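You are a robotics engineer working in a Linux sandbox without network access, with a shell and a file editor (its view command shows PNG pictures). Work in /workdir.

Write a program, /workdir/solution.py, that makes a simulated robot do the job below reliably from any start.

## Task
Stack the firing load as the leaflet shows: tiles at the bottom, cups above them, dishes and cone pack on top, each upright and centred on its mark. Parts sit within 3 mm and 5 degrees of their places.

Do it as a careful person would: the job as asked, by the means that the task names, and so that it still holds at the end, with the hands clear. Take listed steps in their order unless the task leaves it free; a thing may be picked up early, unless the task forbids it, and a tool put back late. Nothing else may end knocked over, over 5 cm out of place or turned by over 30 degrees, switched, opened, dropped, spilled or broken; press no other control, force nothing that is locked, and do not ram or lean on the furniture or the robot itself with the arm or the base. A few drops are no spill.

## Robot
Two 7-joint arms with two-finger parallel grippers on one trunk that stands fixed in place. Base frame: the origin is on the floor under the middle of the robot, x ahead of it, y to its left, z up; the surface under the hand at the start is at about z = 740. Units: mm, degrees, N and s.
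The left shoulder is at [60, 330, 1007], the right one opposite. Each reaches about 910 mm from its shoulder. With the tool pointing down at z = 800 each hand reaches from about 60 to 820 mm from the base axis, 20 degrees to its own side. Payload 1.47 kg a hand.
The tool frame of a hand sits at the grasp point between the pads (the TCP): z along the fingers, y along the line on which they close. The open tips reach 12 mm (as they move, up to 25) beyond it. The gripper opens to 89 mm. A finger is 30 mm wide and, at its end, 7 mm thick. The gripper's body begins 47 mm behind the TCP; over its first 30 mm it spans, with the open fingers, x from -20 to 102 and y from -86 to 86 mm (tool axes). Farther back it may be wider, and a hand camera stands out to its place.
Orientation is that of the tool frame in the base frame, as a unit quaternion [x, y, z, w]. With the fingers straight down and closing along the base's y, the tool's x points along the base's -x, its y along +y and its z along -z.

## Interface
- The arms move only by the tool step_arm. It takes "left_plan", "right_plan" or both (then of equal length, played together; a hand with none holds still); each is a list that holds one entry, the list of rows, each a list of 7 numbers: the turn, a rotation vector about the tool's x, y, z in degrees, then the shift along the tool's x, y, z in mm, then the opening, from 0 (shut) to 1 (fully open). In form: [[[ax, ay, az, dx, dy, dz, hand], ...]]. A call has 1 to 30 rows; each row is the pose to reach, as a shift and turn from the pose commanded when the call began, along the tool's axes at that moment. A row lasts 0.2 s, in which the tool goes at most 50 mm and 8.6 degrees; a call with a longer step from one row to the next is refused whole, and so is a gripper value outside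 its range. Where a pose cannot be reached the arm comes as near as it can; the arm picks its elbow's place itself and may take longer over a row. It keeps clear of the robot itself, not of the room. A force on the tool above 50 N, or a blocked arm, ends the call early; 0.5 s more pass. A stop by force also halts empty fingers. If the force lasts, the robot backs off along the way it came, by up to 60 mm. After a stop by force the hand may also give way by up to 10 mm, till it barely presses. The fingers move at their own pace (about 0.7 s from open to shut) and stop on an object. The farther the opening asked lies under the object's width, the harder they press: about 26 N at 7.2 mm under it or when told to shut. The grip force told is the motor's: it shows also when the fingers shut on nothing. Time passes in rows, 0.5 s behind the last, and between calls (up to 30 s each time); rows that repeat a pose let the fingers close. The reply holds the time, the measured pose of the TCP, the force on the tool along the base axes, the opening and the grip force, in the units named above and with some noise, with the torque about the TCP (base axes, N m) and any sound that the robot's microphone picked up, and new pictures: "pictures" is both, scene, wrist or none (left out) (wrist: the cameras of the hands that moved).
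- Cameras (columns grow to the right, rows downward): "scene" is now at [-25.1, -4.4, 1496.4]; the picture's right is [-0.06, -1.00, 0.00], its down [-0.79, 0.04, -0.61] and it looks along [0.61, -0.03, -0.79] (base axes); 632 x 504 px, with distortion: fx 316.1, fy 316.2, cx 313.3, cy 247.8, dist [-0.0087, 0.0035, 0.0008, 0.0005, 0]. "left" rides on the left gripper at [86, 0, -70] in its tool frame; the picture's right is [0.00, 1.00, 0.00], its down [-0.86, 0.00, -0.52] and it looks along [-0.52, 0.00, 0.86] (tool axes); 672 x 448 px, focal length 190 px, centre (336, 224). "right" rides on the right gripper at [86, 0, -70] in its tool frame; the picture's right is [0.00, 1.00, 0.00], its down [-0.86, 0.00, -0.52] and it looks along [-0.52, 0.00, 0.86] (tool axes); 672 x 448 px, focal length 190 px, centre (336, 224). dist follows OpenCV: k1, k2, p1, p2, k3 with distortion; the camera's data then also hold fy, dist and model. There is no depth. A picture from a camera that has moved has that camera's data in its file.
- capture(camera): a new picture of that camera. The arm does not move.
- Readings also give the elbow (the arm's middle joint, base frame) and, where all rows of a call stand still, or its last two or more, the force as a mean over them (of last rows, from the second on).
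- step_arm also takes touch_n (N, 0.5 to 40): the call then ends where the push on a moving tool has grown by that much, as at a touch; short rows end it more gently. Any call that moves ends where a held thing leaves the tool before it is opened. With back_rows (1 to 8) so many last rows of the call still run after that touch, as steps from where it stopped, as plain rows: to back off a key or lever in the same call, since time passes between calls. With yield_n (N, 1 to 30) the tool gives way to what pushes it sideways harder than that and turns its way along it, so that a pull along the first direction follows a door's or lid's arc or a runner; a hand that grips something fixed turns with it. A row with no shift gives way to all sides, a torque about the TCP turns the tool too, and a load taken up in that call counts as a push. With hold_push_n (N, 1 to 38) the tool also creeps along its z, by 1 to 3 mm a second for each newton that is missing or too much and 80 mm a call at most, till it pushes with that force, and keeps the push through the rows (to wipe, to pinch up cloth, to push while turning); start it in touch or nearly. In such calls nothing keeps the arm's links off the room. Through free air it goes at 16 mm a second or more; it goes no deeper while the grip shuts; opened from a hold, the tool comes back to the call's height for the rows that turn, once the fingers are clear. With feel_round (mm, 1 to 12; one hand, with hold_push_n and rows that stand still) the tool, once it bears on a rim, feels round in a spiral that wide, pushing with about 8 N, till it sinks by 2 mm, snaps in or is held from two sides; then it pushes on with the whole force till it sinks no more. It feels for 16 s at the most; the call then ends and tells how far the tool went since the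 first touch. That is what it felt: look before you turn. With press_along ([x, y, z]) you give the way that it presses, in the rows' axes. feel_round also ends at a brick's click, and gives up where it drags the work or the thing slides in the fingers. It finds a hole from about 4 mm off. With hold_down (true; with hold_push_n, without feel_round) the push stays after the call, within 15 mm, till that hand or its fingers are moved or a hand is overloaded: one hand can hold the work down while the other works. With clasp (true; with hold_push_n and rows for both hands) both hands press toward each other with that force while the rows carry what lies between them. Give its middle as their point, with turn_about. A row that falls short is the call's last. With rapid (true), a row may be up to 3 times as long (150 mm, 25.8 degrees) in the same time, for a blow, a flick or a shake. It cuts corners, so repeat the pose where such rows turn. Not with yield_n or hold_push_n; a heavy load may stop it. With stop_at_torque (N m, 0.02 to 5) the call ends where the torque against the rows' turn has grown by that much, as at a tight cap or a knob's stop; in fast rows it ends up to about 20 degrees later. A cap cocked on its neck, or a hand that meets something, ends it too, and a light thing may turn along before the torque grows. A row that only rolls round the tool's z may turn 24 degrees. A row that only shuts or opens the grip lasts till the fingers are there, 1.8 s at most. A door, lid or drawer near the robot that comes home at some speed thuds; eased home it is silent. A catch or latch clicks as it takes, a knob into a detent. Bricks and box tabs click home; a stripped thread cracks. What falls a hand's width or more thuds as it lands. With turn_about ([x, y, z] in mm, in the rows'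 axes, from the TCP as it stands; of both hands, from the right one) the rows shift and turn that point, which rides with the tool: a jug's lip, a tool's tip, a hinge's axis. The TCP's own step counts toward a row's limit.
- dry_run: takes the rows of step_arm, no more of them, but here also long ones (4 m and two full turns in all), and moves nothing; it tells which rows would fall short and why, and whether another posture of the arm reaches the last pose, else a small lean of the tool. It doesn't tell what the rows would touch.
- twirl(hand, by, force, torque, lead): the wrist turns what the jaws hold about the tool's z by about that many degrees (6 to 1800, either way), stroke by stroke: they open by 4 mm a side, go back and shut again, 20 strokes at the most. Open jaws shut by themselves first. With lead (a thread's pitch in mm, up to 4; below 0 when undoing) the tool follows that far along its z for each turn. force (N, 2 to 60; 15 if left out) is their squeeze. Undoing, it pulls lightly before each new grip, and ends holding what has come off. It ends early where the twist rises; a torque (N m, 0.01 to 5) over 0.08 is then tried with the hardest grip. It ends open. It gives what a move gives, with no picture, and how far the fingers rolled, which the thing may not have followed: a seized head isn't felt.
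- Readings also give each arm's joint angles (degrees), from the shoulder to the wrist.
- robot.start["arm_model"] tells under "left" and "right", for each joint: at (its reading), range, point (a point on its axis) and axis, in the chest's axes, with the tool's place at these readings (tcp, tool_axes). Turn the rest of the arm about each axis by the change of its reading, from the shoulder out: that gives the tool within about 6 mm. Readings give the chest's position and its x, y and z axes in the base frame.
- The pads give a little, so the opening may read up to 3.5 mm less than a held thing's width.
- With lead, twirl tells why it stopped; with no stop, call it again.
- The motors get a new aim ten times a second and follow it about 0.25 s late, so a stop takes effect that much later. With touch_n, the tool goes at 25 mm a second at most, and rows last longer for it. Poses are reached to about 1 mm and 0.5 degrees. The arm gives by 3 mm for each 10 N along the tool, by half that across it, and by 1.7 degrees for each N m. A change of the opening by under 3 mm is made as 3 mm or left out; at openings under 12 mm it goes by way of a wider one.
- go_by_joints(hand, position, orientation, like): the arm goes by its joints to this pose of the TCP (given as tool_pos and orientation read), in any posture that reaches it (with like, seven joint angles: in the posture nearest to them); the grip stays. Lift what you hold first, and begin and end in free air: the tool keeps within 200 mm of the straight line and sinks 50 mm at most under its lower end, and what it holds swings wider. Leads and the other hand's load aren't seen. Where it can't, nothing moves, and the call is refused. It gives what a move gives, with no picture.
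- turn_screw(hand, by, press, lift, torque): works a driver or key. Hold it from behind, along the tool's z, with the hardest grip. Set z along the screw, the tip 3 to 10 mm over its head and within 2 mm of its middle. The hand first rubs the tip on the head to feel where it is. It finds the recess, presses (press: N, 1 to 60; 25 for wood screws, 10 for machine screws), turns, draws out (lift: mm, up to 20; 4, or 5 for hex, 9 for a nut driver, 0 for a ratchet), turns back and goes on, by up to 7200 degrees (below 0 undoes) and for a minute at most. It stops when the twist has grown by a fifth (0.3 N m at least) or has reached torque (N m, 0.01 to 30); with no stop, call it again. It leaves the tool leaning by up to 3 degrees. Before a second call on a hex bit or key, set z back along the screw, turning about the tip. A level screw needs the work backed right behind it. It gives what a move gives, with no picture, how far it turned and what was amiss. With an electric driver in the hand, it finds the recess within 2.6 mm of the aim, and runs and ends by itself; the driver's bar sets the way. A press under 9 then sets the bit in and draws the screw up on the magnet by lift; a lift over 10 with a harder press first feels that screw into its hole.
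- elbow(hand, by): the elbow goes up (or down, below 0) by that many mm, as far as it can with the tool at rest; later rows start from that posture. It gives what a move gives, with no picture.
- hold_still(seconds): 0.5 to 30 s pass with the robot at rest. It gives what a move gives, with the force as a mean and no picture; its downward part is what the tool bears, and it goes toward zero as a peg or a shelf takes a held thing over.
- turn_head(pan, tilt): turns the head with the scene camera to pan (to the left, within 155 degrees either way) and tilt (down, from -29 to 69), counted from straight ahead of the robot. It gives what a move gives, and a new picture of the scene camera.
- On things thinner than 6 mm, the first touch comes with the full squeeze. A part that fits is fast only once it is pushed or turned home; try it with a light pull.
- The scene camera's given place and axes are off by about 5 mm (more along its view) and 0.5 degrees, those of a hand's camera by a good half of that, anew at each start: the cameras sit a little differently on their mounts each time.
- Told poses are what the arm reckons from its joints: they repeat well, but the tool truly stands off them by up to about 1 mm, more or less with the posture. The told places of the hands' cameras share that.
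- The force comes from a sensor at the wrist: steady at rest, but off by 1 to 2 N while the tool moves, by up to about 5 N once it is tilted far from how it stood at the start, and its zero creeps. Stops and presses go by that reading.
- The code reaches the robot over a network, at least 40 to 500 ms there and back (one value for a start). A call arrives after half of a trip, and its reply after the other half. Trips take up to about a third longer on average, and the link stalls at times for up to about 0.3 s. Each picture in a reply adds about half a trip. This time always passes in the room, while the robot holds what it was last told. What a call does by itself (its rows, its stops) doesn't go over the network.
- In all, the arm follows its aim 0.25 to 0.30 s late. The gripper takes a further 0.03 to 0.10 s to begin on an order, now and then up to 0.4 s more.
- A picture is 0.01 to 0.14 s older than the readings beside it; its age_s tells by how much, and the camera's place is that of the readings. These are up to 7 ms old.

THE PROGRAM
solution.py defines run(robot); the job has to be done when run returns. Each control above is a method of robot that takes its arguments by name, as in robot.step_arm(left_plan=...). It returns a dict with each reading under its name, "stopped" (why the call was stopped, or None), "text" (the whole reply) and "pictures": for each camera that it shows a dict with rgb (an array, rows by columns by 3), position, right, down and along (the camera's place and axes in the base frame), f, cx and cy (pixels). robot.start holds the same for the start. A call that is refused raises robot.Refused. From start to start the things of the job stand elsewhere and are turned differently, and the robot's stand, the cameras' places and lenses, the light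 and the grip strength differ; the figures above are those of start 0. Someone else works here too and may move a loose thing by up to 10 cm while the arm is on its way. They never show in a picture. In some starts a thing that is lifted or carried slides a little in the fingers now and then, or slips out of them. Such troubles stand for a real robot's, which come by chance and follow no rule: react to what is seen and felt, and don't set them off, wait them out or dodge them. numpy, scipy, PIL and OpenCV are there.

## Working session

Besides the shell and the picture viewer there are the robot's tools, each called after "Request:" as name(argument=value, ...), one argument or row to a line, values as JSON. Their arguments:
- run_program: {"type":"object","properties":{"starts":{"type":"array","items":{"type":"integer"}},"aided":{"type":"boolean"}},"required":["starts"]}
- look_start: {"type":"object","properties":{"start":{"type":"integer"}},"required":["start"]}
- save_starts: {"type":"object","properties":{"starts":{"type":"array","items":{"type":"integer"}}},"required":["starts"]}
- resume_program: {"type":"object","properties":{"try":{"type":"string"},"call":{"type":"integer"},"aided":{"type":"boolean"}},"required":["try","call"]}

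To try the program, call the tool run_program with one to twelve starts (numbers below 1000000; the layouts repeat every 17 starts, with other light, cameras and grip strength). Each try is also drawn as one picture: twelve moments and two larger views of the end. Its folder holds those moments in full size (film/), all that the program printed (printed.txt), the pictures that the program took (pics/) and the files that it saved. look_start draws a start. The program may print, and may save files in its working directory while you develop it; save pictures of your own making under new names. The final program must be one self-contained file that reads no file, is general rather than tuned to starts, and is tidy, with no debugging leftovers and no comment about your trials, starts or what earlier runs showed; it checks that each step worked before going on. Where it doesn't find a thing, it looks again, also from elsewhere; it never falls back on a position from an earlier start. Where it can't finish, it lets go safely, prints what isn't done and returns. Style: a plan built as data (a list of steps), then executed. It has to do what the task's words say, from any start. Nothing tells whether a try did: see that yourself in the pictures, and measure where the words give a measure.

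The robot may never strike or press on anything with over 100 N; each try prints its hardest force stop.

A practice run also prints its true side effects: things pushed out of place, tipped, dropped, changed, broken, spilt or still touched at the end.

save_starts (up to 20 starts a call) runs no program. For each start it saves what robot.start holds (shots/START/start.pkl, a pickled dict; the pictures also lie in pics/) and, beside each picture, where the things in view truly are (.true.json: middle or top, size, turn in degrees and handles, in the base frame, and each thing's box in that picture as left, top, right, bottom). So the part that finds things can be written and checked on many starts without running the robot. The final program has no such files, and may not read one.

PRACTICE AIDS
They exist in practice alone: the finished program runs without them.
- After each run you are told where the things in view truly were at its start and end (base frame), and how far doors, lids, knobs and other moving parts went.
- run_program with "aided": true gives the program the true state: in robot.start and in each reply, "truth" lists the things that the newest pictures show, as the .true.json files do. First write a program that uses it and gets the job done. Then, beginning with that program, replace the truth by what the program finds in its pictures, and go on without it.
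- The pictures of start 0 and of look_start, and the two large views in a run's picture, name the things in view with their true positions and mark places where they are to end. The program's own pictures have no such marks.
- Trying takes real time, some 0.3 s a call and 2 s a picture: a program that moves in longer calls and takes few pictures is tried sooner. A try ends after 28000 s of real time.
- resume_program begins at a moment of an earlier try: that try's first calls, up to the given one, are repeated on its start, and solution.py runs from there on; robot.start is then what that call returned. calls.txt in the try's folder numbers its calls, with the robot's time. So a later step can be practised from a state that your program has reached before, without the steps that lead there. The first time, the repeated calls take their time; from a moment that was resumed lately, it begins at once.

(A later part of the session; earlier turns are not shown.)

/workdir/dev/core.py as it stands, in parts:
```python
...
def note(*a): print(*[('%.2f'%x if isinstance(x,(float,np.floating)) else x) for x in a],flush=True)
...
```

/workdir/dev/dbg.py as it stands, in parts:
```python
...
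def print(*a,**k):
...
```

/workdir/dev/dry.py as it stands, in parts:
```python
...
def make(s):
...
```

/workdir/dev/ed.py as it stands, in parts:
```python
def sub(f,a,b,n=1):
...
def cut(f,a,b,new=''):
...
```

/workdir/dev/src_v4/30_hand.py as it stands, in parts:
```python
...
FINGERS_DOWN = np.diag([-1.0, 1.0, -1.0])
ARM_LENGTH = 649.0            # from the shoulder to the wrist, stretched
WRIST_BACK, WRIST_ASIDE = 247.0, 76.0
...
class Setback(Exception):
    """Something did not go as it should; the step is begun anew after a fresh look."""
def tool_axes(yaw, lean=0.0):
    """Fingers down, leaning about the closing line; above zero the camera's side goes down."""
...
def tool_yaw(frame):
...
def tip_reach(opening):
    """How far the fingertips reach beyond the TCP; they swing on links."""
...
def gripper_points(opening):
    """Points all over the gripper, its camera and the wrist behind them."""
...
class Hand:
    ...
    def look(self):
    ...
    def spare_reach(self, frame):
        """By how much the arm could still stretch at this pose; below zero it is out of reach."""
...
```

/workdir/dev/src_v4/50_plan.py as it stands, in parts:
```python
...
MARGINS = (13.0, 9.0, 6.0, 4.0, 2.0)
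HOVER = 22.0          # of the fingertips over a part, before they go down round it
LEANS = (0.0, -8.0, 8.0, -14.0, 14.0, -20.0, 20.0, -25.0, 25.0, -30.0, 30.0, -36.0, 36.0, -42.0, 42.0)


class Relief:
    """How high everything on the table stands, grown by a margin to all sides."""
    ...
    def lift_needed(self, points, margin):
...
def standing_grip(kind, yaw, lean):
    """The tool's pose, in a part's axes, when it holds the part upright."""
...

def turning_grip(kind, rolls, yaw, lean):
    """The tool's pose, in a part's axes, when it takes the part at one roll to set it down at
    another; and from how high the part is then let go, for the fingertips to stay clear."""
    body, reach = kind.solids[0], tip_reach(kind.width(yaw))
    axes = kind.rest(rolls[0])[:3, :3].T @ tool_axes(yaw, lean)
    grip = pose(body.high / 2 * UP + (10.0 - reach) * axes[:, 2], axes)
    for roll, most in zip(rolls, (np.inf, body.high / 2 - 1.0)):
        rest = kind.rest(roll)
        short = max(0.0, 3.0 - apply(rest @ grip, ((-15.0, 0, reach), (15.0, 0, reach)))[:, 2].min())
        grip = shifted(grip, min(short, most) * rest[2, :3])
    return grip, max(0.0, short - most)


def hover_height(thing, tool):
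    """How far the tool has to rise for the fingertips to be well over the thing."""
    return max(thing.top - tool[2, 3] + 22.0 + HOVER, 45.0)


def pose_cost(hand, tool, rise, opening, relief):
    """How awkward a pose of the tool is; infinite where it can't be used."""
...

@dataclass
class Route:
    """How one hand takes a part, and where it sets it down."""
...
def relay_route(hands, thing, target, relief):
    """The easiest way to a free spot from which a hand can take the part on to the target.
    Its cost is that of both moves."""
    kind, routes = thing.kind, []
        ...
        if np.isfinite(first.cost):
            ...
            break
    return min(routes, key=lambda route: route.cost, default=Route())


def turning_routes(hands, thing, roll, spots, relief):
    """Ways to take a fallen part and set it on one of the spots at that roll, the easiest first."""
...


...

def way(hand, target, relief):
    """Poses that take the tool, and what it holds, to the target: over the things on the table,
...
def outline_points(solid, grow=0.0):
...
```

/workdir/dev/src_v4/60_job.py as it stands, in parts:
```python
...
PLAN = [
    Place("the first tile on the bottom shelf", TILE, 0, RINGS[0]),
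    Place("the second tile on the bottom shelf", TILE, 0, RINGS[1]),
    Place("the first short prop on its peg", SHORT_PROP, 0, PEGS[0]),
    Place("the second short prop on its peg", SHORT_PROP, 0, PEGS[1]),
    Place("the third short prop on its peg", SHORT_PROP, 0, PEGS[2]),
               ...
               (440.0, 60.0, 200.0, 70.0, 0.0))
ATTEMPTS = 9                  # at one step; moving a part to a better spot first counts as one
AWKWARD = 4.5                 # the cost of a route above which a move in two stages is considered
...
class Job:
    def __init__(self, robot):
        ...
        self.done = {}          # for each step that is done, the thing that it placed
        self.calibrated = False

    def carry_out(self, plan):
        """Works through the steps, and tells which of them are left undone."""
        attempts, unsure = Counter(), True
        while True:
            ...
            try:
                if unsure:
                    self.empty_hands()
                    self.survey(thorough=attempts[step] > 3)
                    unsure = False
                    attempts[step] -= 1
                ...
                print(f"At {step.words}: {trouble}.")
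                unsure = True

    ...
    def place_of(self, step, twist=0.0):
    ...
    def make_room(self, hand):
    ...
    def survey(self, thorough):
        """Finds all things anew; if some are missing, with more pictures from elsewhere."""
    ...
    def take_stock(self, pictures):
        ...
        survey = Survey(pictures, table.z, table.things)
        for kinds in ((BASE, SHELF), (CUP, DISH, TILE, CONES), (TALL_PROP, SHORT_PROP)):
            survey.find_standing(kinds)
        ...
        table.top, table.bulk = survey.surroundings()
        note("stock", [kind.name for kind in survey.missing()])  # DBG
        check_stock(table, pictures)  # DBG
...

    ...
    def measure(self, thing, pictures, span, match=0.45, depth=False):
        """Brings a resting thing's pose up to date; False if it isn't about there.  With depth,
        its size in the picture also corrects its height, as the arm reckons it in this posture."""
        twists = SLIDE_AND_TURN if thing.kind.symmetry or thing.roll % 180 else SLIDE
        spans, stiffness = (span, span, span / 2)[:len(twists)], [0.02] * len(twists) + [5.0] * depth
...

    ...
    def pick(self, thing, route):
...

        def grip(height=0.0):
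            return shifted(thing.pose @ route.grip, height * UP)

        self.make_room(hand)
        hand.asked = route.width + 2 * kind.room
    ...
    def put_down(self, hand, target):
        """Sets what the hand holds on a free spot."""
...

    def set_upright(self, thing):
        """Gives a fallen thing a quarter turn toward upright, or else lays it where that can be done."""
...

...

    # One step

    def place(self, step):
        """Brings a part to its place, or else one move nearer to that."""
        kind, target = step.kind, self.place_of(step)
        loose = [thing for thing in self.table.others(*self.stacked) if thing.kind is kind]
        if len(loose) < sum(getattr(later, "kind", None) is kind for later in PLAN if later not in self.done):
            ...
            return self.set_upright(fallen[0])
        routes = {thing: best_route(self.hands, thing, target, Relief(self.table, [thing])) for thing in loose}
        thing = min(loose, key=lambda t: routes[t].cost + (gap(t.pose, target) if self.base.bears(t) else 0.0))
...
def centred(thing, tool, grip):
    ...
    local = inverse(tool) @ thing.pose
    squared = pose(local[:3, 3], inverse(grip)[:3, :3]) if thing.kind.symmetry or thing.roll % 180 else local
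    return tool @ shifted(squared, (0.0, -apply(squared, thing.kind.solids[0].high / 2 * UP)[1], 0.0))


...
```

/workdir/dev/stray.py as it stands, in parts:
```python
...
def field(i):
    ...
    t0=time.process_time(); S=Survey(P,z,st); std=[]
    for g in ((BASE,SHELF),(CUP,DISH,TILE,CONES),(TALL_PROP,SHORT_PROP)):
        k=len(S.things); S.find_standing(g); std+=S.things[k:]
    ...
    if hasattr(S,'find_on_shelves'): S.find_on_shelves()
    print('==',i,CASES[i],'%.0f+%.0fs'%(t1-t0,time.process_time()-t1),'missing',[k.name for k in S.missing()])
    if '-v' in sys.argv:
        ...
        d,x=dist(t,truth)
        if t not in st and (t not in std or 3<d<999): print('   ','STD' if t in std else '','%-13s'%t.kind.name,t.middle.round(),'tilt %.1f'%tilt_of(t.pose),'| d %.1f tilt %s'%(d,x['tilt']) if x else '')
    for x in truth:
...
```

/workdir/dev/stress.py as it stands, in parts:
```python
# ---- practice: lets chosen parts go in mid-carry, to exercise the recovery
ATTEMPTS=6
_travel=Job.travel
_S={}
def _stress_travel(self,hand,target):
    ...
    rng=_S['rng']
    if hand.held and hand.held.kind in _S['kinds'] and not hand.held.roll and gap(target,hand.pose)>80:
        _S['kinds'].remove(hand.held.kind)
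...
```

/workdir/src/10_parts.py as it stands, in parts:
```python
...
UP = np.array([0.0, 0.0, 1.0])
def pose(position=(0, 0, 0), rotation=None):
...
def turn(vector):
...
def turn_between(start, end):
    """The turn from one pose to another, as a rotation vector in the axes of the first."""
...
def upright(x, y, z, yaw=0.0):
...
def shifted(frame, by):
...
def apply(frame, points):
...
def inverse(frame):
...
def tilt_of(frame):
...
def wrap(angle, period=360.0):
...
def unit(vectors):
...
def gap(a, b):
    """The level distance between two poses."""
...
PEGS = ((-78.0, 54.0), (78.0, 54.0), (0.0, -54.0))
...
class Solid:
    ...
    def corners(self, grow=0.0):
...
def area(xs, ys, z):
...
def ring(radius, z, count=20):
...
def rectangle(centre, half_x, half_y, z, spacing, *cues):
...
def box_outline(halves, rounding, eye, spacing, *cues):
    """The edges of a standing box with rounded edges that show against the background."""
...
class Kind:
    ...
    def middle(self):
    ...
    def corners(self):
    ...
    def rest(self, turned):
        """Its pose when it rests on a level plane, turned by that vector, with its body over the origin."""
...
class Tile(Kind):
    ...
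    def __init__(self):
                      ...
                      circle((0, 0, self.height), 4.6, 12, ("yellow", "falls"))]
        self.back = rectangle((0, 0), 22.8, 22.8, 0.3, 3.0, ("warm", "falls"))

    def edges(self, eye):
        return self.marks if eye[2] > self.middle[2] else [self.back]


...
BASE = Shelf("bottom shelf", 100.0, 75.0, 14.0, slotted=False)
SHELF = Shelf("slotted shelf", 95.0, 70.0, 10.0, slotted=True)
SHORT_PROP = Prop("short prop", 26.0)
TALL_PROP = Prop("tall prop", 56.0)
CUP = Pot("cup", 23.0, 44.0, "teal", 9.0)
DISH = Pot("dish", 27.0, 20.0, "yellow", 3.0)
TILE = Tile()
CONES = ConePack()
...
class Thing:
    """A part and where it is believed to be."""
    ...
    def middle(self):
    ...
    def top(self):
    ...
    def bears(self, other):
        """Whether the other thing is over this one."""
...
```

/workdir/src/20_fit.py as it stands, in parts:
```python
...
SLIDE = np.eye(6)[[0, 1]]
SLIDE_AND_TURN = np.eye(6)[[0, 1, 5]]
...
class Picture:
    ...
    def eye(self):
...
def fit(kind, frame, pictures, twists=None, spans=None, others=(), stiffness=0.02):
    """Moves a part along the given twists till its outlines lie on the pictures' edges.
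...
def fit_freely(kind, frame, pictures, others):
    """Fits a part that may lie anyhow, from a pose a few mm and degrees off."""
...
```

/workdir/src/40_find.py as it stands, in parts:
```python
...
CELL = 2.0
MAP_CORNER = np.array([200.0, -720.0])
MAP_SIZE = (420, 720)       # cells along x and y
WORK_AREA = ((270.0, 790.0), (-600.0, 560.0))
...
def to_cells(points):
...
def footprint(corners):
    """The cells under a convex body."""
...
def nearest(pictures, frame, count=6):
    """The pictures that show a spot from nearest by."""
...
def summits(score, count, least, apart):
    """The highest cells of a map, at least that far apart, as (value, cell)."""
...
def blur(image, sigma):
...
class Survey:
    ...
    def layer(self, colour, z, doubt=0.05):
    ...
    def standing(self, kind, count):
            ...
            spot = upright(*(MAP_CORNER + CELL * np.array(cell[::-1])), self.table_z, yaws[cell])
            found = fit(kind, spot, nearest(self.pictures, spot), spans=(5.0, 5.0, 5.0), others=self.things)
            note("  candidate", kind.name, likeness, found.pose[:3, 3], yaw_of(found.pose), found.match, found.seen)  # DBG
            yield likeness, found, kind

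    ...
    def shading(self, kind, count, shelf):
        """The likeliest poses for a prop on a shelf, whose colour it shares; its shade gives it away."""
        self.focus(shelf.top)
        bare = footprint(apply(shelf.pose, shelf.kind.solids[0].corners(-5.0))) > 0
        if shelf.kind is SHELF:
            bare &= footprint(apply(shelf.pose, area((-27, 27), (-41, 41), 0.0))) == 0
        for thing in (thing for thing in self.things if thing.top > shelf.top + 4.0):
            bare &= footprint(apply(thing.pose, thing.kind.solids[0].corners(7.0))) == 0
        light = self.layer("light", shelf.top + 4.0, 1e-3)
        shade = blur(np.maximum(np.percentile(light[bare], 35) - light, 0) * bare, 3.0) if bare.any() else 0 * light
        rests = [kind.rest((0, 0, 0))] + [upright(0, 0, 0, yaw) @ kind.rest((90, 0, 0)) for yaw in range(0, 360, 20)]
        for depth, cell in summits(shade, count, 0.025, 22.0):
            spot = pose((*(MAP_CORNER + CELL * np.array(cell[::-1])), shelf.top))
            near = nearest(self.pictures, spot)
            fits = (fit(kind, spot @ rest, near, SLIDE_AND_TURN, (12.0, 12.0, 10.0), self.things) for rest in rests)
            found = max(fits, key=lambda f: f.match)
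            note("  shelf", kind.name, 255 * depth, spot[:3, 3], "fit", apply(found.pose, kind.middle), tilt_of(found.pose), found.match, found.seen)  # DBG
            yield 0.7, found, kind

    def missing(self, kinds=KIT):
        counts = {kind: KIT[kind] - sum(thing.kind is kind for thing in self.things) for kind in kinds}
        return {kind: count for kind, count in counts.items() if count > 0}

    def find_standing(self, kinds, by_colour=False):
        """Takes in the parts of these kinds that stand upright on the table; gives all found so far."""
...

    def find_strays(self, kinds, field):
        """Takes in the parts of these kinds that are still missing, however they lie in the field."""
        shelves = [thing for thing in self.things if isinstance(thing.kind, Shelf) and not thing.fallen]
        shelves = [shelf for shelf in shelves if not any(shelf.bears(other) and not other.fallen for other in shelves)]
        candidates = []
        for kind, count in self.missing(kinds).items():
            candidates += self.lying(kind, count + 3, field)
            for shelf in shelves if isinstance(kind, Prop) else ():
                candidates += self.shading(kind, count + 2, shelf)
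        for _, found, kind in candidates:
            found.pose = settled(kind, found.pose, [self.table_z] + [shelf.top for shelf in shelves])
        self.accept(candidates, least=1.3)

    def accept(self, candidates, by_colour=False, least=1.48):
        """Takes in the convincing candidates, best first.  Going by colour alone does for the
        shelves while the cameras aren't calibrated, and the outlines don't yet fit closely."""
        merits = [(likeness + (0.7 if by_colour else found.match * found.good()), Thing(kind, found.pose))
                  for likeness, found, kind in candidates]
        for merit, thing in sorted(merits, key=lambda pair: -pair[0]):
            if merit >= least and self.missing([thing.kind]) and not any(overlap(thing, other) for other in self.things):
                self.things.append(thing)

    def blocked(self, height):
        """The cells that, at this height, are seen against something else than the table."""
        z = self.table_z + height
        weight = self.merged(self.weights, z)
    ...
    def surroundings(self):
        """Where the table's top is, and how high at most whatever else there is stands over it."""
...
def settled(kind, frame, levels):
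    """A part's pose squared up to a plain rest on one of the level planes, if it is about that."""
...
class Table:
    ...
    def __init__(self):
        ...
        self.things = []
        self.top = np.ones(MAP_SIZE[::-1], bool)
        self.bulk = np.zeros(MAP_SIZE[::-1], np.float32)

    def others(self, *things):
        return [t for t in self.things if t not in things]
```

```bash
cd /workdir; cat dev/dbg.py; cat dev/dry.py; cat dev/drymove.py; ls runs
```

```text
# ---- development aids
import pickle as _pk
_LOG=[]; _SNAPS=[]
np.set_printoptions(precision=2,suppress=True,linewidth=200)
_OUT=open('notes.txt','w')
def note(*a):
    print(*[('%.2f'%x if isinstance(x,(float,np.floating)) else x) for x in a],flush=True,file=_OUT)
_print=print
def print(*a,**k):
    _print(*a,**k)
    if 'file' not in k: _print(*a,file=_OUT,flush=True)
def snap(kind,frame,pictures,others=()):
    pic=pictures[-1]; size=260
    u,v=pic.project(apply(frame,[0,0,kind.height/2]))
    half=min(260,int(max(20,1.3*np.abs(pic.project(apply(frame,np.vstack([s.corners() for s in kind.solids])))-(u,v)).max())))
    s=size/(2*half); u0,v0=u-half,v-half
    im=cv2.warpAffine(np.ascontiguousarray(pic.rgb[:,:,::-1]),np.array([[s,0,-u0*s],[0,s,-v0*s]]),(size,size),flags=cv2.INTER_CUBIC)
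    t=Trace(pic,kind,frame,others,3.)
    if len(t.local):
        off,w=t.peaks(1.)
        for p,o,ww in zip(t.pixels,off,w):
            q=np.clip((p-(u0,v0))*s,-999,999)
            cv2.circle(im,(int(q[0]*16),int(q[1]*16)),14,(0,255,0) if abs(o)<.9 and ww>.3 else (0,0,255),-1,cv2.LINE_AA,4)
    im=np.ascontiguousarray(im[::-1,::-1])
    cv2.putText(im,'%d p%s'%(len(_SNAPS),getattr(pic,'index','')),(2,14),0,.5,(0,255,255),1); _SNAPS.append(cv2.imencode('.jpg',im)[1])
    note('   snap',len(_SNAPS)-1,'pic',getattr(pic,'index',''))
_KINDS={'bottom kiln shelf':BASE,'slotted kiln shelf':SHELF,'short kiln prop':SHORT_PROP,'tall kiln prop':TALL_PROP,'unfired pink tile':TILE,'unfired teal cup':CUP,'unfired yellow dish':DISH,'cone pack':CONES}
_HALF={BASE:10,SHELF:5,SHORT_PROP:21,TALL_PROP:36,TILE:4.2,CUP:22,DISH:10,CONES:18}
def _true(thing,pic,P=None):
    c=apply(thing.pose if P is None else P,[0,0,_HALF[thing.kind]])
    ts=[t for t in (pic.truth or []) if _KINDS.get(t['name']) is thing.kind]
    return (min(ts,key=lambda t:np.linalg.norm(t['centre']-c)),c) if ts else (None,c)
def true_of(thing,pic,P=None):
    t,c=_true(thing,pic,P)
    return '| true %s yaw %s tilt %s d %s'%(t['centre'],t['yaw'],t['tilt'],np.round(t['centre']-c,1)) if t else ''
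def true_hold(hand,pic):
    t,c=_true(hand.held,pic)
    if t and (np.linalg.norm(t['centre']-c)>3.5 or abs(t['tilt']-tilt_of(hand.held.pose))>2.5):
        print('MISHELD',hand.held.kind.name,'pic',pic.index,_LOG[pic.index]['tag'],np.round(hand.pose[:3,:3].T@(t['centre']-c),1),t['tilt'],t['yaw'])
def check_stock(table,pictures):
    seen=[]
    for p in pictures[::-1]:
        for t in p.truth or []:
            k=_KINDS.get(t['name'])
            if k is None or any(np.linalg.norm(np.subtract(t['centre'],o))<5 for o in seen): continue
            seen.append(t['centre'])
            d=min([np.linalg.norm(apply(o.pose,[0,0,_HALF[k]])-t['centre']) for o in table.things if o.kind is k]+[999])
            if d>5: print('UNFOUND',t['name'],t['centre'],t['yaw'],t['tilt'],round(d))
def report(job,step,thing,pic):
    t,c=_true(thing,pic)
    if t:
        d=np.subtract(t['centre'],apply(job.place_of(step),[0,0,_HALF[thing.kind]]))
        note('placed',step.words,'true',d.round(1),t['tilt'])
        if np.linalg.norm(d)>3.6 or t['tilt']>1.5: print('OFF',step.words,d.round(1),t['tilt'])
def tag(pic,name,thing=None):
    e=_LOG[pic.index]; e['tag']=name
    e['thing']=next((i for i,t in enumerate(_JOB[0].table.things) if t is thing),None)
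    return pic
def tag_last(name,thing=None):
    e=_LOG[-1]; e['tag']=name; e['thing']=next((i for i,t in enumerate(_JOB[0].table.things) if t is thing),None)
def tag_all(pics,name,thing=None):
    for p in pics: tag(p,name,thing)
def _logged_look(self):
    r=self.robot.capture(camera=self.name)
    p=self.picture(r['pictures'][self.name]); p.index=len(_LOG); p.truth=r.get('truth')
    job=_JOB[0]; ts=job.table.things
    _LOG.append(dict(hand=self.name,tool=self.pose.copy(),opening=self.opening,told=p.told,focal=p.focal,mount=self.mount.copy(),
        held=self.held.kind.name if self.held else None,in_hand=self.in_hand,tag='',truth=p.truth,
        thing=None,force=self.force,joints=self.joints,
        things=[(t.kind.name,t.pose.copy(),t is job.base or t in job.done.values()) for t in ts],z=job.table.z))
    return p
Hand.look=_logged_look
_JOB=[]
_init=Job.__init__
def _job_init(self,robot):
    _JOB.append(self); _init(self,robot)
Job.__init__=_job_init
_run=run
def run(robot):
    import traceback,time
    t0=time.process_time()
    try: _run(robot)
    except Exception: print(traceback.format_exc())
    finally:
        print('cpu',round(time.process_time()-t0),'pictures',len(_LOG))
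        _pk.dump(dict(log=_LOG,snaps=_SNAPS),open('log.pkl','wb'))
import sys; sys.path.insert(0,'/workdir/dev')
from core import *
import core,time
L=[]
core.note=lambda *a:L.append(a)
def play(self,frames,**o):
    ok=True
    if 'touch_n' in o and self.held and o['touch_n']<8: frames=[shifted(frames[-1],8*UP)]; ok=False
    self.pose=self.aim=frames[-1]; self.stopped=None
    self.opening=self.asked if self.asked>0 else W[0]
    sp=min(self.spare_reach(f) for f in frames)
    if sp<0: print('   REACH',self.name,round(sp),frames[-1][:3,3])
    if self.held: H.append(max((f@self.in_hand)[2,3] for f in frames)-740)
    return ok
W=[0];H=[]
Hand.play=play; Hand.look=lambda s:None; Hand.cramped=False; Hand.reaches=lambda *a:True
Job.measure=lambda *a,**k:True
Job.check_hold=lambda *a:None
Job.confirm=lambda *a:[]
_pick=Job.pick
def pick(self,thing,route):
    W[0]=route.width; H.clear(); _pick(self,thing,route)
Job.pick=pick
def make(s):
    d=pickle.load(open('/workdir/dev/table%02d.pkl'%s,'rb'))
    job=Job(FakeRobot(pickle.load(open('/workdir/shots/0/start.pkl','rb'))))
    T=job.table; T.z,T.top,T.bulk=d['z'],d['top'],d['bulk']; T.things=[Thing(BYNAME[n],P) for n,P in d['things']]
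    job.base=next(t for t in T.things if t.kind is BASE)
    for h in job.hands: h.pose=h.aim=job.station(h,*PARKED)
    return job
def go(job,hook=None,views=True):
    out=[]; n=0
    try:
        while len(job.done)<len(PLAN):
            n+=1
            if n>40: raise Setback('endless')
            step=next(x for x in PLAN if x not in job.done); L.clear()
            if hook: hook(job,step)
            job.place(step) if isinstance(step,Place) else job.review(step)
            for a in L:
                if a[0]=='=====': out.append('%s%.1f/%d/h%d'%(a[2][0],a[3],a[4],max(H)))
            if views and step.words.startswith('the check'): job.look_round(VIEWS); job.look_round(OTHER_VIEWS)
    except Setback as e: print('SETBACK',step.words,e)
    return out
if __name__=='__main__':
  for s in [int(a) for a in sys.argv[1:]]:
    t0=time.process_time(); out=go(make(s))
    print(s,'%.0fs'%(time.process_time()-t0),*out)
import sys; sys.path.insert(0,'/workdir/dev')
from dry import *
import dry,io,contextlib
seed=int(sys.argv[1]); N=int(sys.argv[2])
def dist(a,b):
    pa=apply(a.pose,outline_points(a.kind.solids[0])); 
    l=apply(inverse(b.pose),pa); l[:,2]=1
    return b.kind.solids[0].distance(l).min()
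for k in range(N):
    rng=np.random.default_rng(seed*1000+k); s=int(rng.integers(1,17)); job=make(s)
    steps=[x for x in PLAN if isinstance(x,Place)]; st=steps[rng.integers(len(steps))]; info=[]
    def hook(job,step):
        if step is st and not info:
            loose=[t for t in job.table.others(*job.stacked) if t.kind is step.kind]; t=loose[rng.integers(len(loose))]
            for _ in range(200):
                a=rng.uniform(0,6.283); r=rng.uniform(40,100)
                n=Thing(t.kind,nudged(t.pose,np.array([r*np.cos(a),r*np.sin(a),0,0,0,rng.uniform(-25,25)])))
                c=np.round(to_cells(apply(n.pose,outline_points(t.kind.solids[0],8)))).astype(int)
                if (c>=0).all() and (c<MAP_SIZE).all() and job.table.top[c[:,1],c[:,0]].all() and all(dist(n,o)>10 and dist(o,n)>10 for o in job.table.others(t)):
                    t.pose=n.pose; break
            info.append((t.kind.name,t.pose[:2,3].round()))
    f=io.StringIO()
    with contextlib.redirect_stdout(f): out=go(job,hook,False)
    txt=f.getvalue().strip()
    worst=max(out,key=lambda o:float(o[1:].split('/')[0]))
    if txt or float(worst[1:].split('/')[0])>5: print(seed,k,'layout',s,info,worst,txt.replace('\n',' | ')[:420],flush=True)
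002_start1
003_start0
004_start0
006_start0
007_start0
008_start0
009_start21
009_start33
010_start1
010_start2
010_start3
010_start5
011_start10
011_start11
011_start12
011_start13
011_start14
011_start15
011_start16
011_start4
011_start6
011_start7
011_start8
011_start9
012_start34
012_start35
012_start36
012_start37
012_start38
012_start39
012_start40
012_start41
012_start42
012_start43
012_start44
012_start45
013_start0
014_start0
015_start34
016_start37
016_start43
016_start46
017_start47
017_start48
017_start49
017_start50
017_start51
017_start52
017_start53
017_start54
017_start55
017_start56
017_start57
017_start62
018_start103
018_start104
018_start106
019_start105
019_start107
019_start109
019_start110
019_start112
```

```bash
cd /workdir; sed -n 445,456p src/10_parts.py; grep -h -i "fall short\|would" runs/00*/printed.txt runs/01[34]*/printed.txt | cut -c1-330 | sort | uniq -c | sort -rn | head -12; cat dev/views.py
```

```text
            sides("brick", 1.0, 24.0, 9.0, 3.0), sides("brick", 1.0, 24.0, 9.0, 9.0),
            *(Patch(colour, 1.0, ring(1.0, 0.0, 6) + (x, 0, z), spokes(6) + UP)
              for colour, x in (("pink", -15), ("green", 15)) for z in (17, 22)))

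    def edges(self, eye):
        return [box_outline((24.0, 9.0, 5.9), 3.2, eye, 2.2, ("brick", "falls"))]


BASE = Shelf("bottom shelf", 100.0, 75.0, 14.0, slotted=False)
SHELF = Shelf("slotted shelf", 95.0, 70.0, 10.0, slotted=True)
SHORT_PROP = Prop("short prop", 26.0)
TALL_PROP = Prop("tall prop", 56.0)
      1 {'stopped': None, 'text': 'right hand would fall short: row 1 (row 1: joint 1 at its end (1 is at the shoulder); short by 22.0 mm and 0.0 degrees; no clear posture reaches the last pose from here; it does with the tool turned by [21.0, -21.0, 0.0] degrees about the base axes)', 'right hand would fall short': 'row 1 (row 1: joint
      1 {'stopped': None, 'text': 'left hand would fall short: row 2 (row 2: the arm is stretched; short by 108.0 mm and 0.0 degrees; no clear posture reaches the last pose from here)', 'left hand would fall short': 'row 2 (row 2: the arm is stretched; short by 108.0 mm and 0.0 degrees; no clear posture reaches the last pose from here)'
import sys; sys.path.insert(0,'/workdir/dev')
from core import *
def crops(run,a,b,c,size=70,n=4,px=250):
    P,H=load_some(run,range(a,b+1),True); ims=[]
    for p in nearest(P,pose(c))[:n]:
        u,v=p.project(np.array(c,float)); half=int(p.focal[0]*size/np.linalg.norm(p.eye-c)); s=px/(2*half)
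        ims.append(cv2.warpAffine(np.ascontiguousarray(p.rgb[:,:,::-1]),np.array([[s,0,-(u-half)*s],[0,s,-(v-half)*s]]),(px,px),flags=cv2.INTER_CUBIC)[::-1,::-1])
    return ims
if __name__=='__main__':
    mont(crops('runs/019_start109',59,78,(555,50,760),100,5)+crops('runs/019_start110',24,43,(473,-346,750),60,2)+crops('runs/019_start105',27,46,(588,-263,762),60,3)+crops('runs/019_start105',62,81,(660,70,762),140,2)+crops('runs/019_start107',58,77,(471,-24,775),60,3)+crops('runs/019_start110',85,104,(520,0,750),330,5),'dev/a.png',5,1)
```

```bash
cd /workdir; cp -r src dev/src_v5_mid; cat > /tmp/e1.py <<'EOF'
import sys; sys.path.insert(0,'/workdir/dev')
from ed import *
f='src/10_parts.py'
sub(f,'''        self.back = rectangle((0, 0), 22.8, 22.8, 0.3, 3.0, ("warm", "falls"))

    def edges(self, eye):
        return self.marks if eye[2] > self.middle[2] else [self.back]
''','''
    def edges(self, eye):
        rise = unit(eye - self.middle)[2]
        cues = [("warm", "falls")] + [("light", "falls")] * int(rise > 0)
        return self.marks if rise > 0.3 else [box_outline((23.0, 23.0, 4.5), 0.8, eye, 3.0, *cues)]
''')
f='src/40_find.py'
sub(f,'''            found = fit(kind, spot, nearest(self.pictures, spot), spans=(5.0, 5.0, 5.0), others=self.things)
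''','''            near = nearest(self.pictures, spot)
            found = fit(kind, spot, near, spans=(5.0, 5.0, 5.0), others=self.things)
            if likeness > 0.8 and 0.4 < found.match < 0.8:
                leaning = fit_freely(kind, found.pose, near, self.things)
                if leaning.match > found.match + 0.1:
                    found = replace(leaning, pose=settled(kind, leaning.pose, [self.table_z]))
''')
cut(f,'''        bare = footprint(apply(shelf.pose, shelf.kind.solids[0].corners(-5.0))) > 0''','''    def missing(self''','''        bare = footprint(apply(shelf.pose, shelf.kind.solids[0].corners(-5.0))) > 0
        if shelf.kind is SHELF:
            bare &= footprint(apply(shelf.pose, area((-27, 27), (-41, 41), 0.0))) == 0
            for peg in PEGS:
                bare &= footprint(apply(shelf.pose, ring(9.0, 0.0) + (*peg, 0.0))) == 0
        for thing in (thing for thing in self.things if thing.top > shelf.top + 4.0):
            bare &= footprint(apply(thing.pose, thing.kind.solids[0].corners(7.0))) == 0
        light = self.layer("light", shelf.top + 4.0, 1e-3)
        shade = blur(np.maximum(np.percentile(light[bare], 35) - light, 0) * bare, 3.0) if bare.any() else 0 * light
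        lying = [kind.rest((90, 0, 0))] + [kind.rest((tilt, 0, 0)) @ pose(kind.middle / 2) for tilt in (20, 45)]
        rests = [np.eye(4)] + [upright(0, 0, 0, yaw) @ rest for rest in lying for yaw in range(0, 360, 24)]
        for _, cell in summits(shade, count, 0.025, 22.0):
            spot = pose((*(MAP_CORNER + CELL * np.array(cell[::-1])), shelf.top))
            near = nearest(self.pictures, spot)
            fits = [fit(kind, spot @ rest, near[:4], SLIDE_AND_TURN, (12.0, 12.0, 10.0), self.things) for rest in rests]
            likeliest = sorted(fits, key=lambda f: -f.match)[:3]
            found = max((fit_freely(kind, f.pose, near, self.things) for f in likeliest), key=lambda f: f.match)
            note("  shelf", kind.name, 255 * _, spot[:3, 3], "fit", apply(found.pose, kind.middle), tilt_of(found.pose), found.match, found.seen)  # DBG
            yield 0.7, found, kind

''')
sub(f,'''[kind.rest((tilt, 0, 0)) @ pose(kind.middle / 2) for tilt in (20, 45)]''','''[pose((0, 0, 12.0 * np.sin(np.radians(tilt))), turn((tilt, 0, 0))) for tilt in (20, 45)]''')
cut(f,'''    def find_strays(self''','''    def accept(self''','''    def find_strays(self, kinds, field):
        """Takes in the parts of these kinds that are still missing, however they lie in the field."""
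        shelves = [thing for thing in self.things if isinstance(thing.kind, Shelf) and not thing.fallen]
        shelves = [shelf for shelf in shelves if not any(shelf.bears(other) and not other.fallen for other in shelves)]
        for search_at in (lambda kind, count: self.lying(kind, count + 3, field),
                          lambda kind, count: [c for shelf in shelves * isinstance(kind, Prop)
                                               for c in self.shading(kind, count + 2, shelf)]):
            candidates = [candidate for kind, count in self.missing(kinds).items() for candidate in search_at(kind, count)]
            for _, found, kind in candidates:
                found.pose = settled(kind, found.pose, [self.table_z] + [shelf.top for shelf in shelves])
            self.accept(candidates, least=1.3)

    def find_all(self, field):
        """The shelves first, as they may cover other things, and the props last, as they are the least distinct."""
        shelves, pieces, props = (BASE, SHELF), (CUP, DISH, TILE, CONES), (TALL_PROP, SHORT_PROP)
        self.find_standing(shelves)
        self.find_strays((SHELF,), field)
        self.find_standing(pieces)
        self.find_standing(props)
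        for kinds in (pieces, props):
            self.find_strays(kinds, field)
        for kinds in (pieces, props):
            self.find_standing(kinds)

''')
sub(f,'''        self.top = np.ones(MAP_SIZE[::-1], bool)
''','''        self.top = np.ones(MAP_SIZE[::-1], bool)        # where it is bare, but for the parts
        self.field = np.zeros(MAP_SIZE[::-1], bool)     # where a stray part may lie
''')
sub(f,'''    def others(self, *things):''','''    def update(self, survey):
        self.things = survey.things
        self.top, self.bulk = survey.surroundings()
        closed = cv2.morphologyEx(np.uint8(self.top), cv2.MORPH_CLOSE, np.ones((25, 25)))
        self.field |= (closed & footprint(area(*WORK_AREA, 0.0))) > 0

    def others(self, *things):''')
f='dev/stray.py'
cut(f,"    for g in ((BASE,SHELF),(CUP","    print('==',i","    t1=time.process_time(); S.find_all(fld)\n")
sub(f,"if t not in st and (t not in std or 3<d<999):","if t not in st and (t.fallen or t.pose[2,3]>z+3 or 3<d<999):")
EOF
python3 /tmp/e1.py; export OMP_NUM_THREADS=1; (python3 dev/stray.py 0 1 2 3 4 5 6 7 8 9 > /tmp/s0.txt 2>&1 &) ; timeout 570 python3 dev/stray.py 10 11 12 13 14 15 16 17 18 19 > /tmp/s1.txt 2>&1; cat /tmp/s0.txt /tmp/s1.txt
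```

```text
== 10 ('019_start110', 59) 3+46s missing []
     dish          [ 471. -346.  750.] tilt 180.0 
     cup           [ 431. -135.  763.] tilt 90.0 
     dish          [ 539. -307.  765.] tilt 60.2 
     cup           [ 493. -295.  763.] tilt 90.0 
     tall prop     [441.  10. 752.] tilt 90.0 
     short prop    [481. 107. 752.] tilt 90.0 
     short prop    [463.  47. 752.] tilt 90.0 
     tall prop     [756. -80. 752.] tilt 90.0 
== 11 ('019_start110', 85) 3+56s missing []
     tile          [ 524. -134.  746.] tilt 172.1 
     dish          [ 471. -346.  750.] tilt 180.0 
     cup           [ 427. -130.  763.] tilt 90.0 
     dish          [ 539. -307.  765.] tilt 60.3 
     cup           [ 493. -295.  763.] tilt 90.0 
     tall prop     [440.  10. 752.] tilt 90.0 
     short prop    [481. 107. 752.] tilt 90.0 
     short prop    [462.  47. 752.] tilt 90.0 
     tall prop     [756. -81. 752.] tilt 90.0 
== 12 ('019_start112', 27) 2+19s missing []
     tall prop     [452. 229. 752.] tilt 90.0 | d 0.8 tilt 90
== 13 ('019_start112', 59) 3+43s missing ['dish']
     slotted shelf [ 603. -176.  756.] tilt 9.4 | d 0.7 tilt 9
     cup           [520.   6. 776.] tilt 0.0 | d 1.1 tilt 0
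     tall prop     [452. 229. 752.] tilt 90.0 | d 0.6 tilt 90
     short prop    [363. 226. 752.] tilt 90.0 | d 1.0 tilt 91
    UNFOUND unfired yellow dish [527.0, -134.0, 753.0] 8
== 14 ('018_start103', 15) 3+16s missing []
     tile          [ 378. -157.  750.] tilt 169.7 
== 15 ('018_start106', 15) 2+18s missing []
     tile          [498.  85. 744.] tilt 180.0 
== 16 ('018_start104', 50) 2+13s missing []
     slotted shelf [663. 301. 753.] tilt 3.6 | d 0.2 tilt 4
== 17 ('017_start50', 69) 3+36s missing []
     tall prop     [591. 110. 821.] tilt 25.1 | d 1.3 tilt 25
== 18 ('012_start37', 80) 2+16s missing []
     cup           [ 499. -201.  763.] tilt 90.0 | d 2.1 tilt 87
== 19 ('012_start43', 121) 1+39s missing ['slotted shelf', 'tall prop', 'cup']
     tall prop     [564. 202. 752.] tilt 90.0 | d 1.1 tilt 90
    UNFOUND slotted kiln shelf [593.0, 79.0, 841.0] 12
    UNFOUND unfired teal cup [653.0, 77.0, 815.0] 12
    UNFOUND unfired teal cup [536.0, 65.0, 815.0] 12
    UNFOUND tall kiln prop [677.0, 28.0, 828.0] 12
    UNFOUND tall kiln prop [522.0, 12.0, 827.0] 11
```

```bash
cd /workdir; sleep 20; cat /tmp/s0.txt
```

```text
(no output)
```

```bash
cd /workdir; sleep 60; cat /tmp/s0.txt; pgrep -af stray
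```

```text
(no output)
```

```bash
cd /workdir; cat > /tmp/e2.py <<'EOF'
import sys; sys.path.insert(0,'/workdir/dev')
from ed import *
f='src/50_plan.py'
sub(f,'''36.0, -42.0, 42.0)
''','''36.0, -42.0, 42.0)
TURNING_LEANS = (-60.0, -53.0, -45.0, -30.0, -15.0, 0.0, 15.0, 30.0, 37.0, 45.0)
''')
cut(f,'def turning_grip(','def hover_height','''def turning_grip(thing, rest, yaw, lean, relief):
    """The tool's pose, in a fallen part's axes, at which it has that yaw and lean once the part is
    at rest; so placed that the pads cover the part best and keep clear both here and there.
    Gives the pose and how poor the hold is."""
    kind, width = thing.kind, thing.kind.width(yaw)
    if kind is SHELF:
        return standing_grip(kind, yaw, lean), 0.0
    axes, reach = rest[:3, :3].T @ tool_axes(yaw, lean), tip_reach(width)
    grip = pose(kind.middle - reach * axes[:, 2], axes)
    hand = apply(grip, np.vstack([gripper_points(width), gripper_points(width + 2 * kind.room)]))
    shifts = area(np.arange(-24.0, 25.0), np.arange(0.0, 32.0), 0.0)[:, [0, 2, 1]]
    clear = ((shifts @ axes.T @ thing.pose[2, :3] > relief.lift_needed(apply(thing.pose, hand), MARGINS[-1]) + 2.5)
             & (shifts @ axes.T @ rest[2, :3] > 2.5 - apply(rest, hand)[:, 2].min()))
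    # The points of the part's side that the pads can touch, and which of them they do at each shift.
    half = kind.width(yaw + 90.0) / 2 if kind.symmetry else 0.0
    side = area(np.arange(-half, half + 1.0, 2.0), (0.0,), 0.0) @ turn(yaw * UP).T
    side = ((side[:, None] + np.outer(np.arange(1.0, kind.solids[0].high), UP)).reshape(-1, 3) - kind.middle) @ axes
    against = side - shifts[:, None]
    touched = (np.abs(against[..., 0]) < 14.0) & (np.abs(against[..., 2] + 19.0) < 18.0) & clear[:, None]
    count = np.maximum(touched.sum(1), 1)
    centre = touched @ side / count[:, None]
    extent = np.sqrt(12 * np.maximum(touched @ (side ** 2).sum(1) / count - (centre ** 2).sum(1), 1e-6))
    poorness = np.where(extent > 6.0, (np.linalg.norm(centre, axis=1) + 12.0) / extent, np.inf)
    poorness += np.linalg.norm(shifts - 12.0 * UP, axis=1) / 100.0
    return grip @ pose(shifts[poorness.argmin()]), float(poorness.min())


''')
cut(f,'def turning_routes(','def way(','''def turning_picks(hands, thing, turned, relief):
    """Ways to take a fallen part so that it can be set down that far from upright, the easiest
    first.  Their targets are the poses in which it would rest at the origin."""
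    kind, routes = thing.kind, []
    downhill = np.degrees(np.arctan2(thing.pose[2, 1], thing.pose[2, 0]))
    for yaw, lean in product(kind.grip_turns or downhill + np.arange(0.0, 360.0, 45.0), TURNING_LEANS):
        for angle in {wrap(turned), wrap(-turned)}:
            rest = kind.rest(angle * tool_axes(yaw)[:, 1])
            _, closing, pointing = thing.pose[2, :3] @ rest[:3, :3].T @ tool_axes(yaw, lean)
            if abs(closing) > 0.45 or pointing > -0.4 or (kind is SHELF and (turned or abs(lean) > kind.max_lean)):
                continue
            grip, poorness = turning_grip(thing, rest, yaw, lean, relief)
            tool, width = thing.pose @ grip, kind.width(yaw)
            # The camera has to look at a tile's face, not at its edge.
            edge_on = kind is TILE and abs(unit(apply(grip, CAMERA) - kind.middle)[2]) < 0.4
            for hand in hands:
                cost = (pose_cost(hand, tool, hover_height(thing, tool), width + 2 * kind.room, relief) + 2.0 * poorness
                        + 3.0 * abs(closing) + 1.0 + pointing + 3.0 * edge_on + stretch_cost(hand, tool))
                routes.append(Route(cost, hand, width, grip, 0.0, rest))
    return ranked(routes)


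def turning_routes(hands, thing, turned, relief):
    """Ways to set a fallen part on a free spot, that far from upright, the easiest first."""
    routes = []
    for pick in turning_picks(hands, thing, turned, relief)[:8]:
        hand, opening = pick.hand, pick.width + 2 * thing.kind.room
        spots = free_spots(thing.kind, relief, np.arange(0.0, 360.0, 30.0), pick.target)
        spots = sorted(spots, key=lambda spot: gap(spot, thing.pose) + 2.0 * abs(spot[0, 3] - 500.0))
        options = [replace(pick, target=spot, cost=pick.cost + pose_cost(hand, spot @ pick.grip, 60.0, opening, relief)
                           + stretch_cost(hand, spot @ pick.grip) + gap(spot, thing.pose) / 300.0 + abs(spot[0, 3] - 500.0) / 100.0
                           + np.linalg.norm(turn_between(thing.pose, spot)) / 200.0)
                   for spot in spots[:1000:1 + 4 * (len(spots) > 200)]]
        routes += ranked(options)[:12:2]
    return ranked(routes)


def ranked(routes):
    return sorted((route for route in routes if np.isfinite(route.cost)), key=lambda route: route.cost)


def free_spots(kind, relief, yaws, rest=np.eye(4)):
    """Poses on the bare table in which a part would rest with room round it."""
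    table, spots = relief.table, []
    for room, step in ((20.0, 40.0), (4.0, 20.0)):
        outline = apply(rest, outline_points(kind.solids[0], room)) * (1, 1, 0)
        for x, y, yaw in product(np.arange(400.0, 641.0, step), np.arange(-400.0, 401.0, step), yaws):
            spot = upright(x, y, table.z, yaw)
            points = apply(spot, outline)
            cells = np.round(to_cells(points)).astype(int)
            if table.top[cells[:, 1], cells[:, 0]].all() and relief.lift_needed(points, MARGINS[0]) < 1.0:
                spots.append(spot @ rest)
        if len(spots) > 40:
            break
    return spots


''')
sub(f,'''@dataclass
class Route:''','''def stretch_cost(hand, tool):
    return max(0.0, 120.0 - hand.spare_reach(tool)) / 60.0


@dataclass
class Route:''')
sub(f,"    return min(routes, key=lambda route: route.cost, default=Route())","    return (ranked(routes) or [Route()])[0]")
f='src/30_hand.py'
sub(f,'''ARM_LENGTH = ''','''CAMERA = (86.0, 0.0, -70.0)   # in the tool's axes
ARM_LENGTH = ''')
f='src/60_job.py'
sub(f,"ATTEMPTS = 9 ","ATTEMPTS = 12")
sub(f,'''        self.calibrated = False
''','''        self.calibrated = False
        self.unsure = True      # whether all things have to be found anew
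''')
sub(f,"attempts, unsure = Counter(), True","attempts = Counter()")
sub(f,"if unsure:","if self.unsure:")
sub(f,"                    unsure = False","                    self.unsure = False")
sub(f,"                unsure = True","                self.unsure = True")
cut(f,'''        for kinds in ((BASE, SHELF), (CUP''','''        note("stock"''','''        survey.find_all(table.field)
        if self.base and survey.missing([BASE]):
            survey.things.append(self.base)
        self.base = next((thing for thing in survey.things if thing.kind is BASE), None)
        table.update(survey)
''')
sub(f,"thing.kind.symmetry or thing.roll % 180 else SLIDE","thing.kind.symmetry or thing.fallen else SLIDE")
sub(f,'''        def grip(height=0.0):
            return shifted(thing.pose @ route.grip, height * UP)
''','''        def grip(height=0.0):
            tool = thing.pose @ route.grip
            return shifted(tool, height * (UP - tool[2, 1] * tool[:3, 1]))
''')
cut(f,"    def set_upright(self","    # One step",'''    def righting_route(self, thing):
        """The first move of a way to set a fallen thing upright: in one move if that can be done,
        or else by way of a rest on its side, from where the robot says that it can go on."""
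        relief = Relief(self.table, [thing])

        def reaches(route, *frames):
            return route.hand.reaches(*(shifted(frame @ route.grip, height * UP) for frame in frames for height in (60.0, 0.0, 60.0)))

        for turned in (0.0, 90.0, 180.0):
            for route in turning_routes(self.hands, thing, turned, relief)[:24]:
                self.make_room(route.hand)
                if reaches(route, thing.pose, route.target):
                    onward = turning_picks(self.hands, Thing(thing.kind, route.target), turned - 90.0, relief)[:3] if turned else ()
                    if not turned or any(reaches(pick, route.target) for pick in onward):
                        return route
        return None

    def shift(self, thing, route):
        """Takes a thing to a free spot."""
        print("SHIFT", thing.kind.name, round(tilt_of(thing.pose)), thing.middle.round(), "to", round(tilt_of(route.target)), route.target[:3, 3].round(), route.hand.name, round(route.cost, 1), [(round(tool_yaw(f @ route.grip)), round(np.degrees(np.arctan2(-(f @ route.grip)[2, 0], -(f @ route.grip)[2, 2])))) for f in (thing.pose, route.target)])  # DBG
        self.pick(thing, route)
        target = route.target @ upright(0, 0, 0, route.twist)
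        self.put_down(route.hand, target)
        thing.pose = target
        if not self.measure(thing, [route.hand.look()], 8.0, 0.35 if thing.fallen else 0.5):
            raise Setback(f"the {thing.kind.name} is not clearly seen where it was put")

    def tidy(self):
        """Makes one move toward having all loose things upright, and no loose shelf on the stack;
        False if there is none to make.  What lies uppermost comes first."""
        strays = [t for t in self.table.others(*self.stacked) if t.fallen or (t.kind is SHELF and self.base.bears(t))]
        for thing in sorted(strays, key=lambda t: (t.kind is not SHELF, -t.middle[2])):
            route = self.righting_route(thing)
            if route:
                self.shift(thing, route)
                self.unsure = thing.kind is SHELF       # it may have covered other things
                return True
        return False

''')
cut(f,'''        kind, target = step.kind, self.place_of(step)
        loose =''','''        routes = {thing: best_route''','''        if self.tidy():
            return
        kind, target = step.kind, self.place_of(step)
        loose = [thing for thing in self.table.others(*self.stacked) if thing.kind is kind and not thing.fallen]
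        if len(loose) < sum(getattr(later, "kind", None) is kind for later in PLAN if later not in self.done):
            raise Setback(f"a {kind.name} is not to be seen, or lies where no hand can set it upright")
        loose = [thing for thing in loose if self.base.bears(thing)] or loose
''')
cut(f,'''    squared = pose(local''','''

def run(''','''    x, _, z = apply(local, thing.kind.middle)
    axes = inverse(grip) if thing.kind.symmetry or thing.fallen else local
    return tool @ pose((x, 0.0, z), axes[:3, :3]) @ pose(-thing.kind.middle)
''')
sub('dev/stress.py','hand.held.roll','hand.held.fallen')
sub('dev/stress.py','ATTEMPTS=6\n','')
EOF
python3 /tmp/e2.py; grep -n "roll" src/*.py | grep -v "np.roll"; cat /tmp/s0.txt
```

```text
src/30_hand.py:114:    def roll(self, frame):
src/30_hand.py:123:        if not ROLL_RANGE[0] <= self.roll(frame)[1] <= ROLL_RANGE[1]:
src/30_hand.py:144:        yaws = self.roll(start)[0], self.roll(end)[0]
src/50_plan.py:98:    roll = hand.roll(tool)[1]
src/50_plan.py:99:    near_stop = max(0.0, 15.0 - roll) + max(0.0, roll - 290.0) / 2
src/50_plan.py:101:    return (0.12 * max(0.0, 30.0 - spare) + 14.0 / clearance - 14.0 / MARGINS[0] + 0.06 * near_stop + roll / 900.0
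```

```bash
cd /workdir; sed -i 's/np.arange(0.0, 32.0), 0.0)/np.arange(-14.0, 32.0), 0.0)/' src/50_plan.py; sleep 30; cat /tmp/s0.txt; pgrep -af stray; ls -la dev/case*.pkl
```

```text
-rw-r--r-- 1 agent agent 1515069 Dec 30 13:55 dev/case00.pkl
-rw-r--r-- 1 agent agent 1514741 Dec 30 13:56 dev/case01.pkl
-rw-r--r-- 1 agent agent 1514741 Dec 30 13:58 dev/case02.pkl
-rw-r--r-- 1 agent agent 1515069 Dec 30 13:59 dev/case03.pkl
-rw-r--r-- 1 agent agent 1515069 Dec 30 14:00 dev/case04.pkl
-rw-r--r-- 1 agent agent 1515069 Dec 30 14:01 dev/case05.pkl
-rw-r--r-- 1 agent agent 1515069 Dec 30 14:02 dev/case06.pkl
-rw-r--r-- 1 agent agent 1515069 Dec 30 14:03 dev/case07.pkl
-rw-r--r-- 1 agent agent 1515069 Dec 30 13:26 dev/case09.pkl
-rw-r--r-- 1 agent agent 1515069 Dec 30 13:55 dev/case10.pkl
-rw-r--r-- 1 agent agent 1515069 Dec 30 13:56 dev/case11.pkl
-rw-r--r-- 1 agent agent 1515069 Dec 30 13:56 dev/case12.pkl
-rw-r--r-- 1 agent agent 1514905 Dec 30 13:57 dev/case13.pkl
-rw-r--r-- 1 agent agent 1515069 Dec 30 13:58 dev/case14.pkl
-rw-r--r-- 1 agent agent 1515069 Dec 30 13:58 dev/case15.pkl
-rw-r--r-- 1 agent agent 1515069 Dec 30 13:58 dev/case16.pkl
-rw-r--r-- 1 agent agent 1515069 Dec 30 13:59 dev/case17.pkl
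-rw-r--r-- 1 agent agent 1515069 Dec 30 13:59 dev/case18.pkl
-rw-r--r-- 1 agent agent 1514245 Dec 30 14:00 dev/case19.pkl
```

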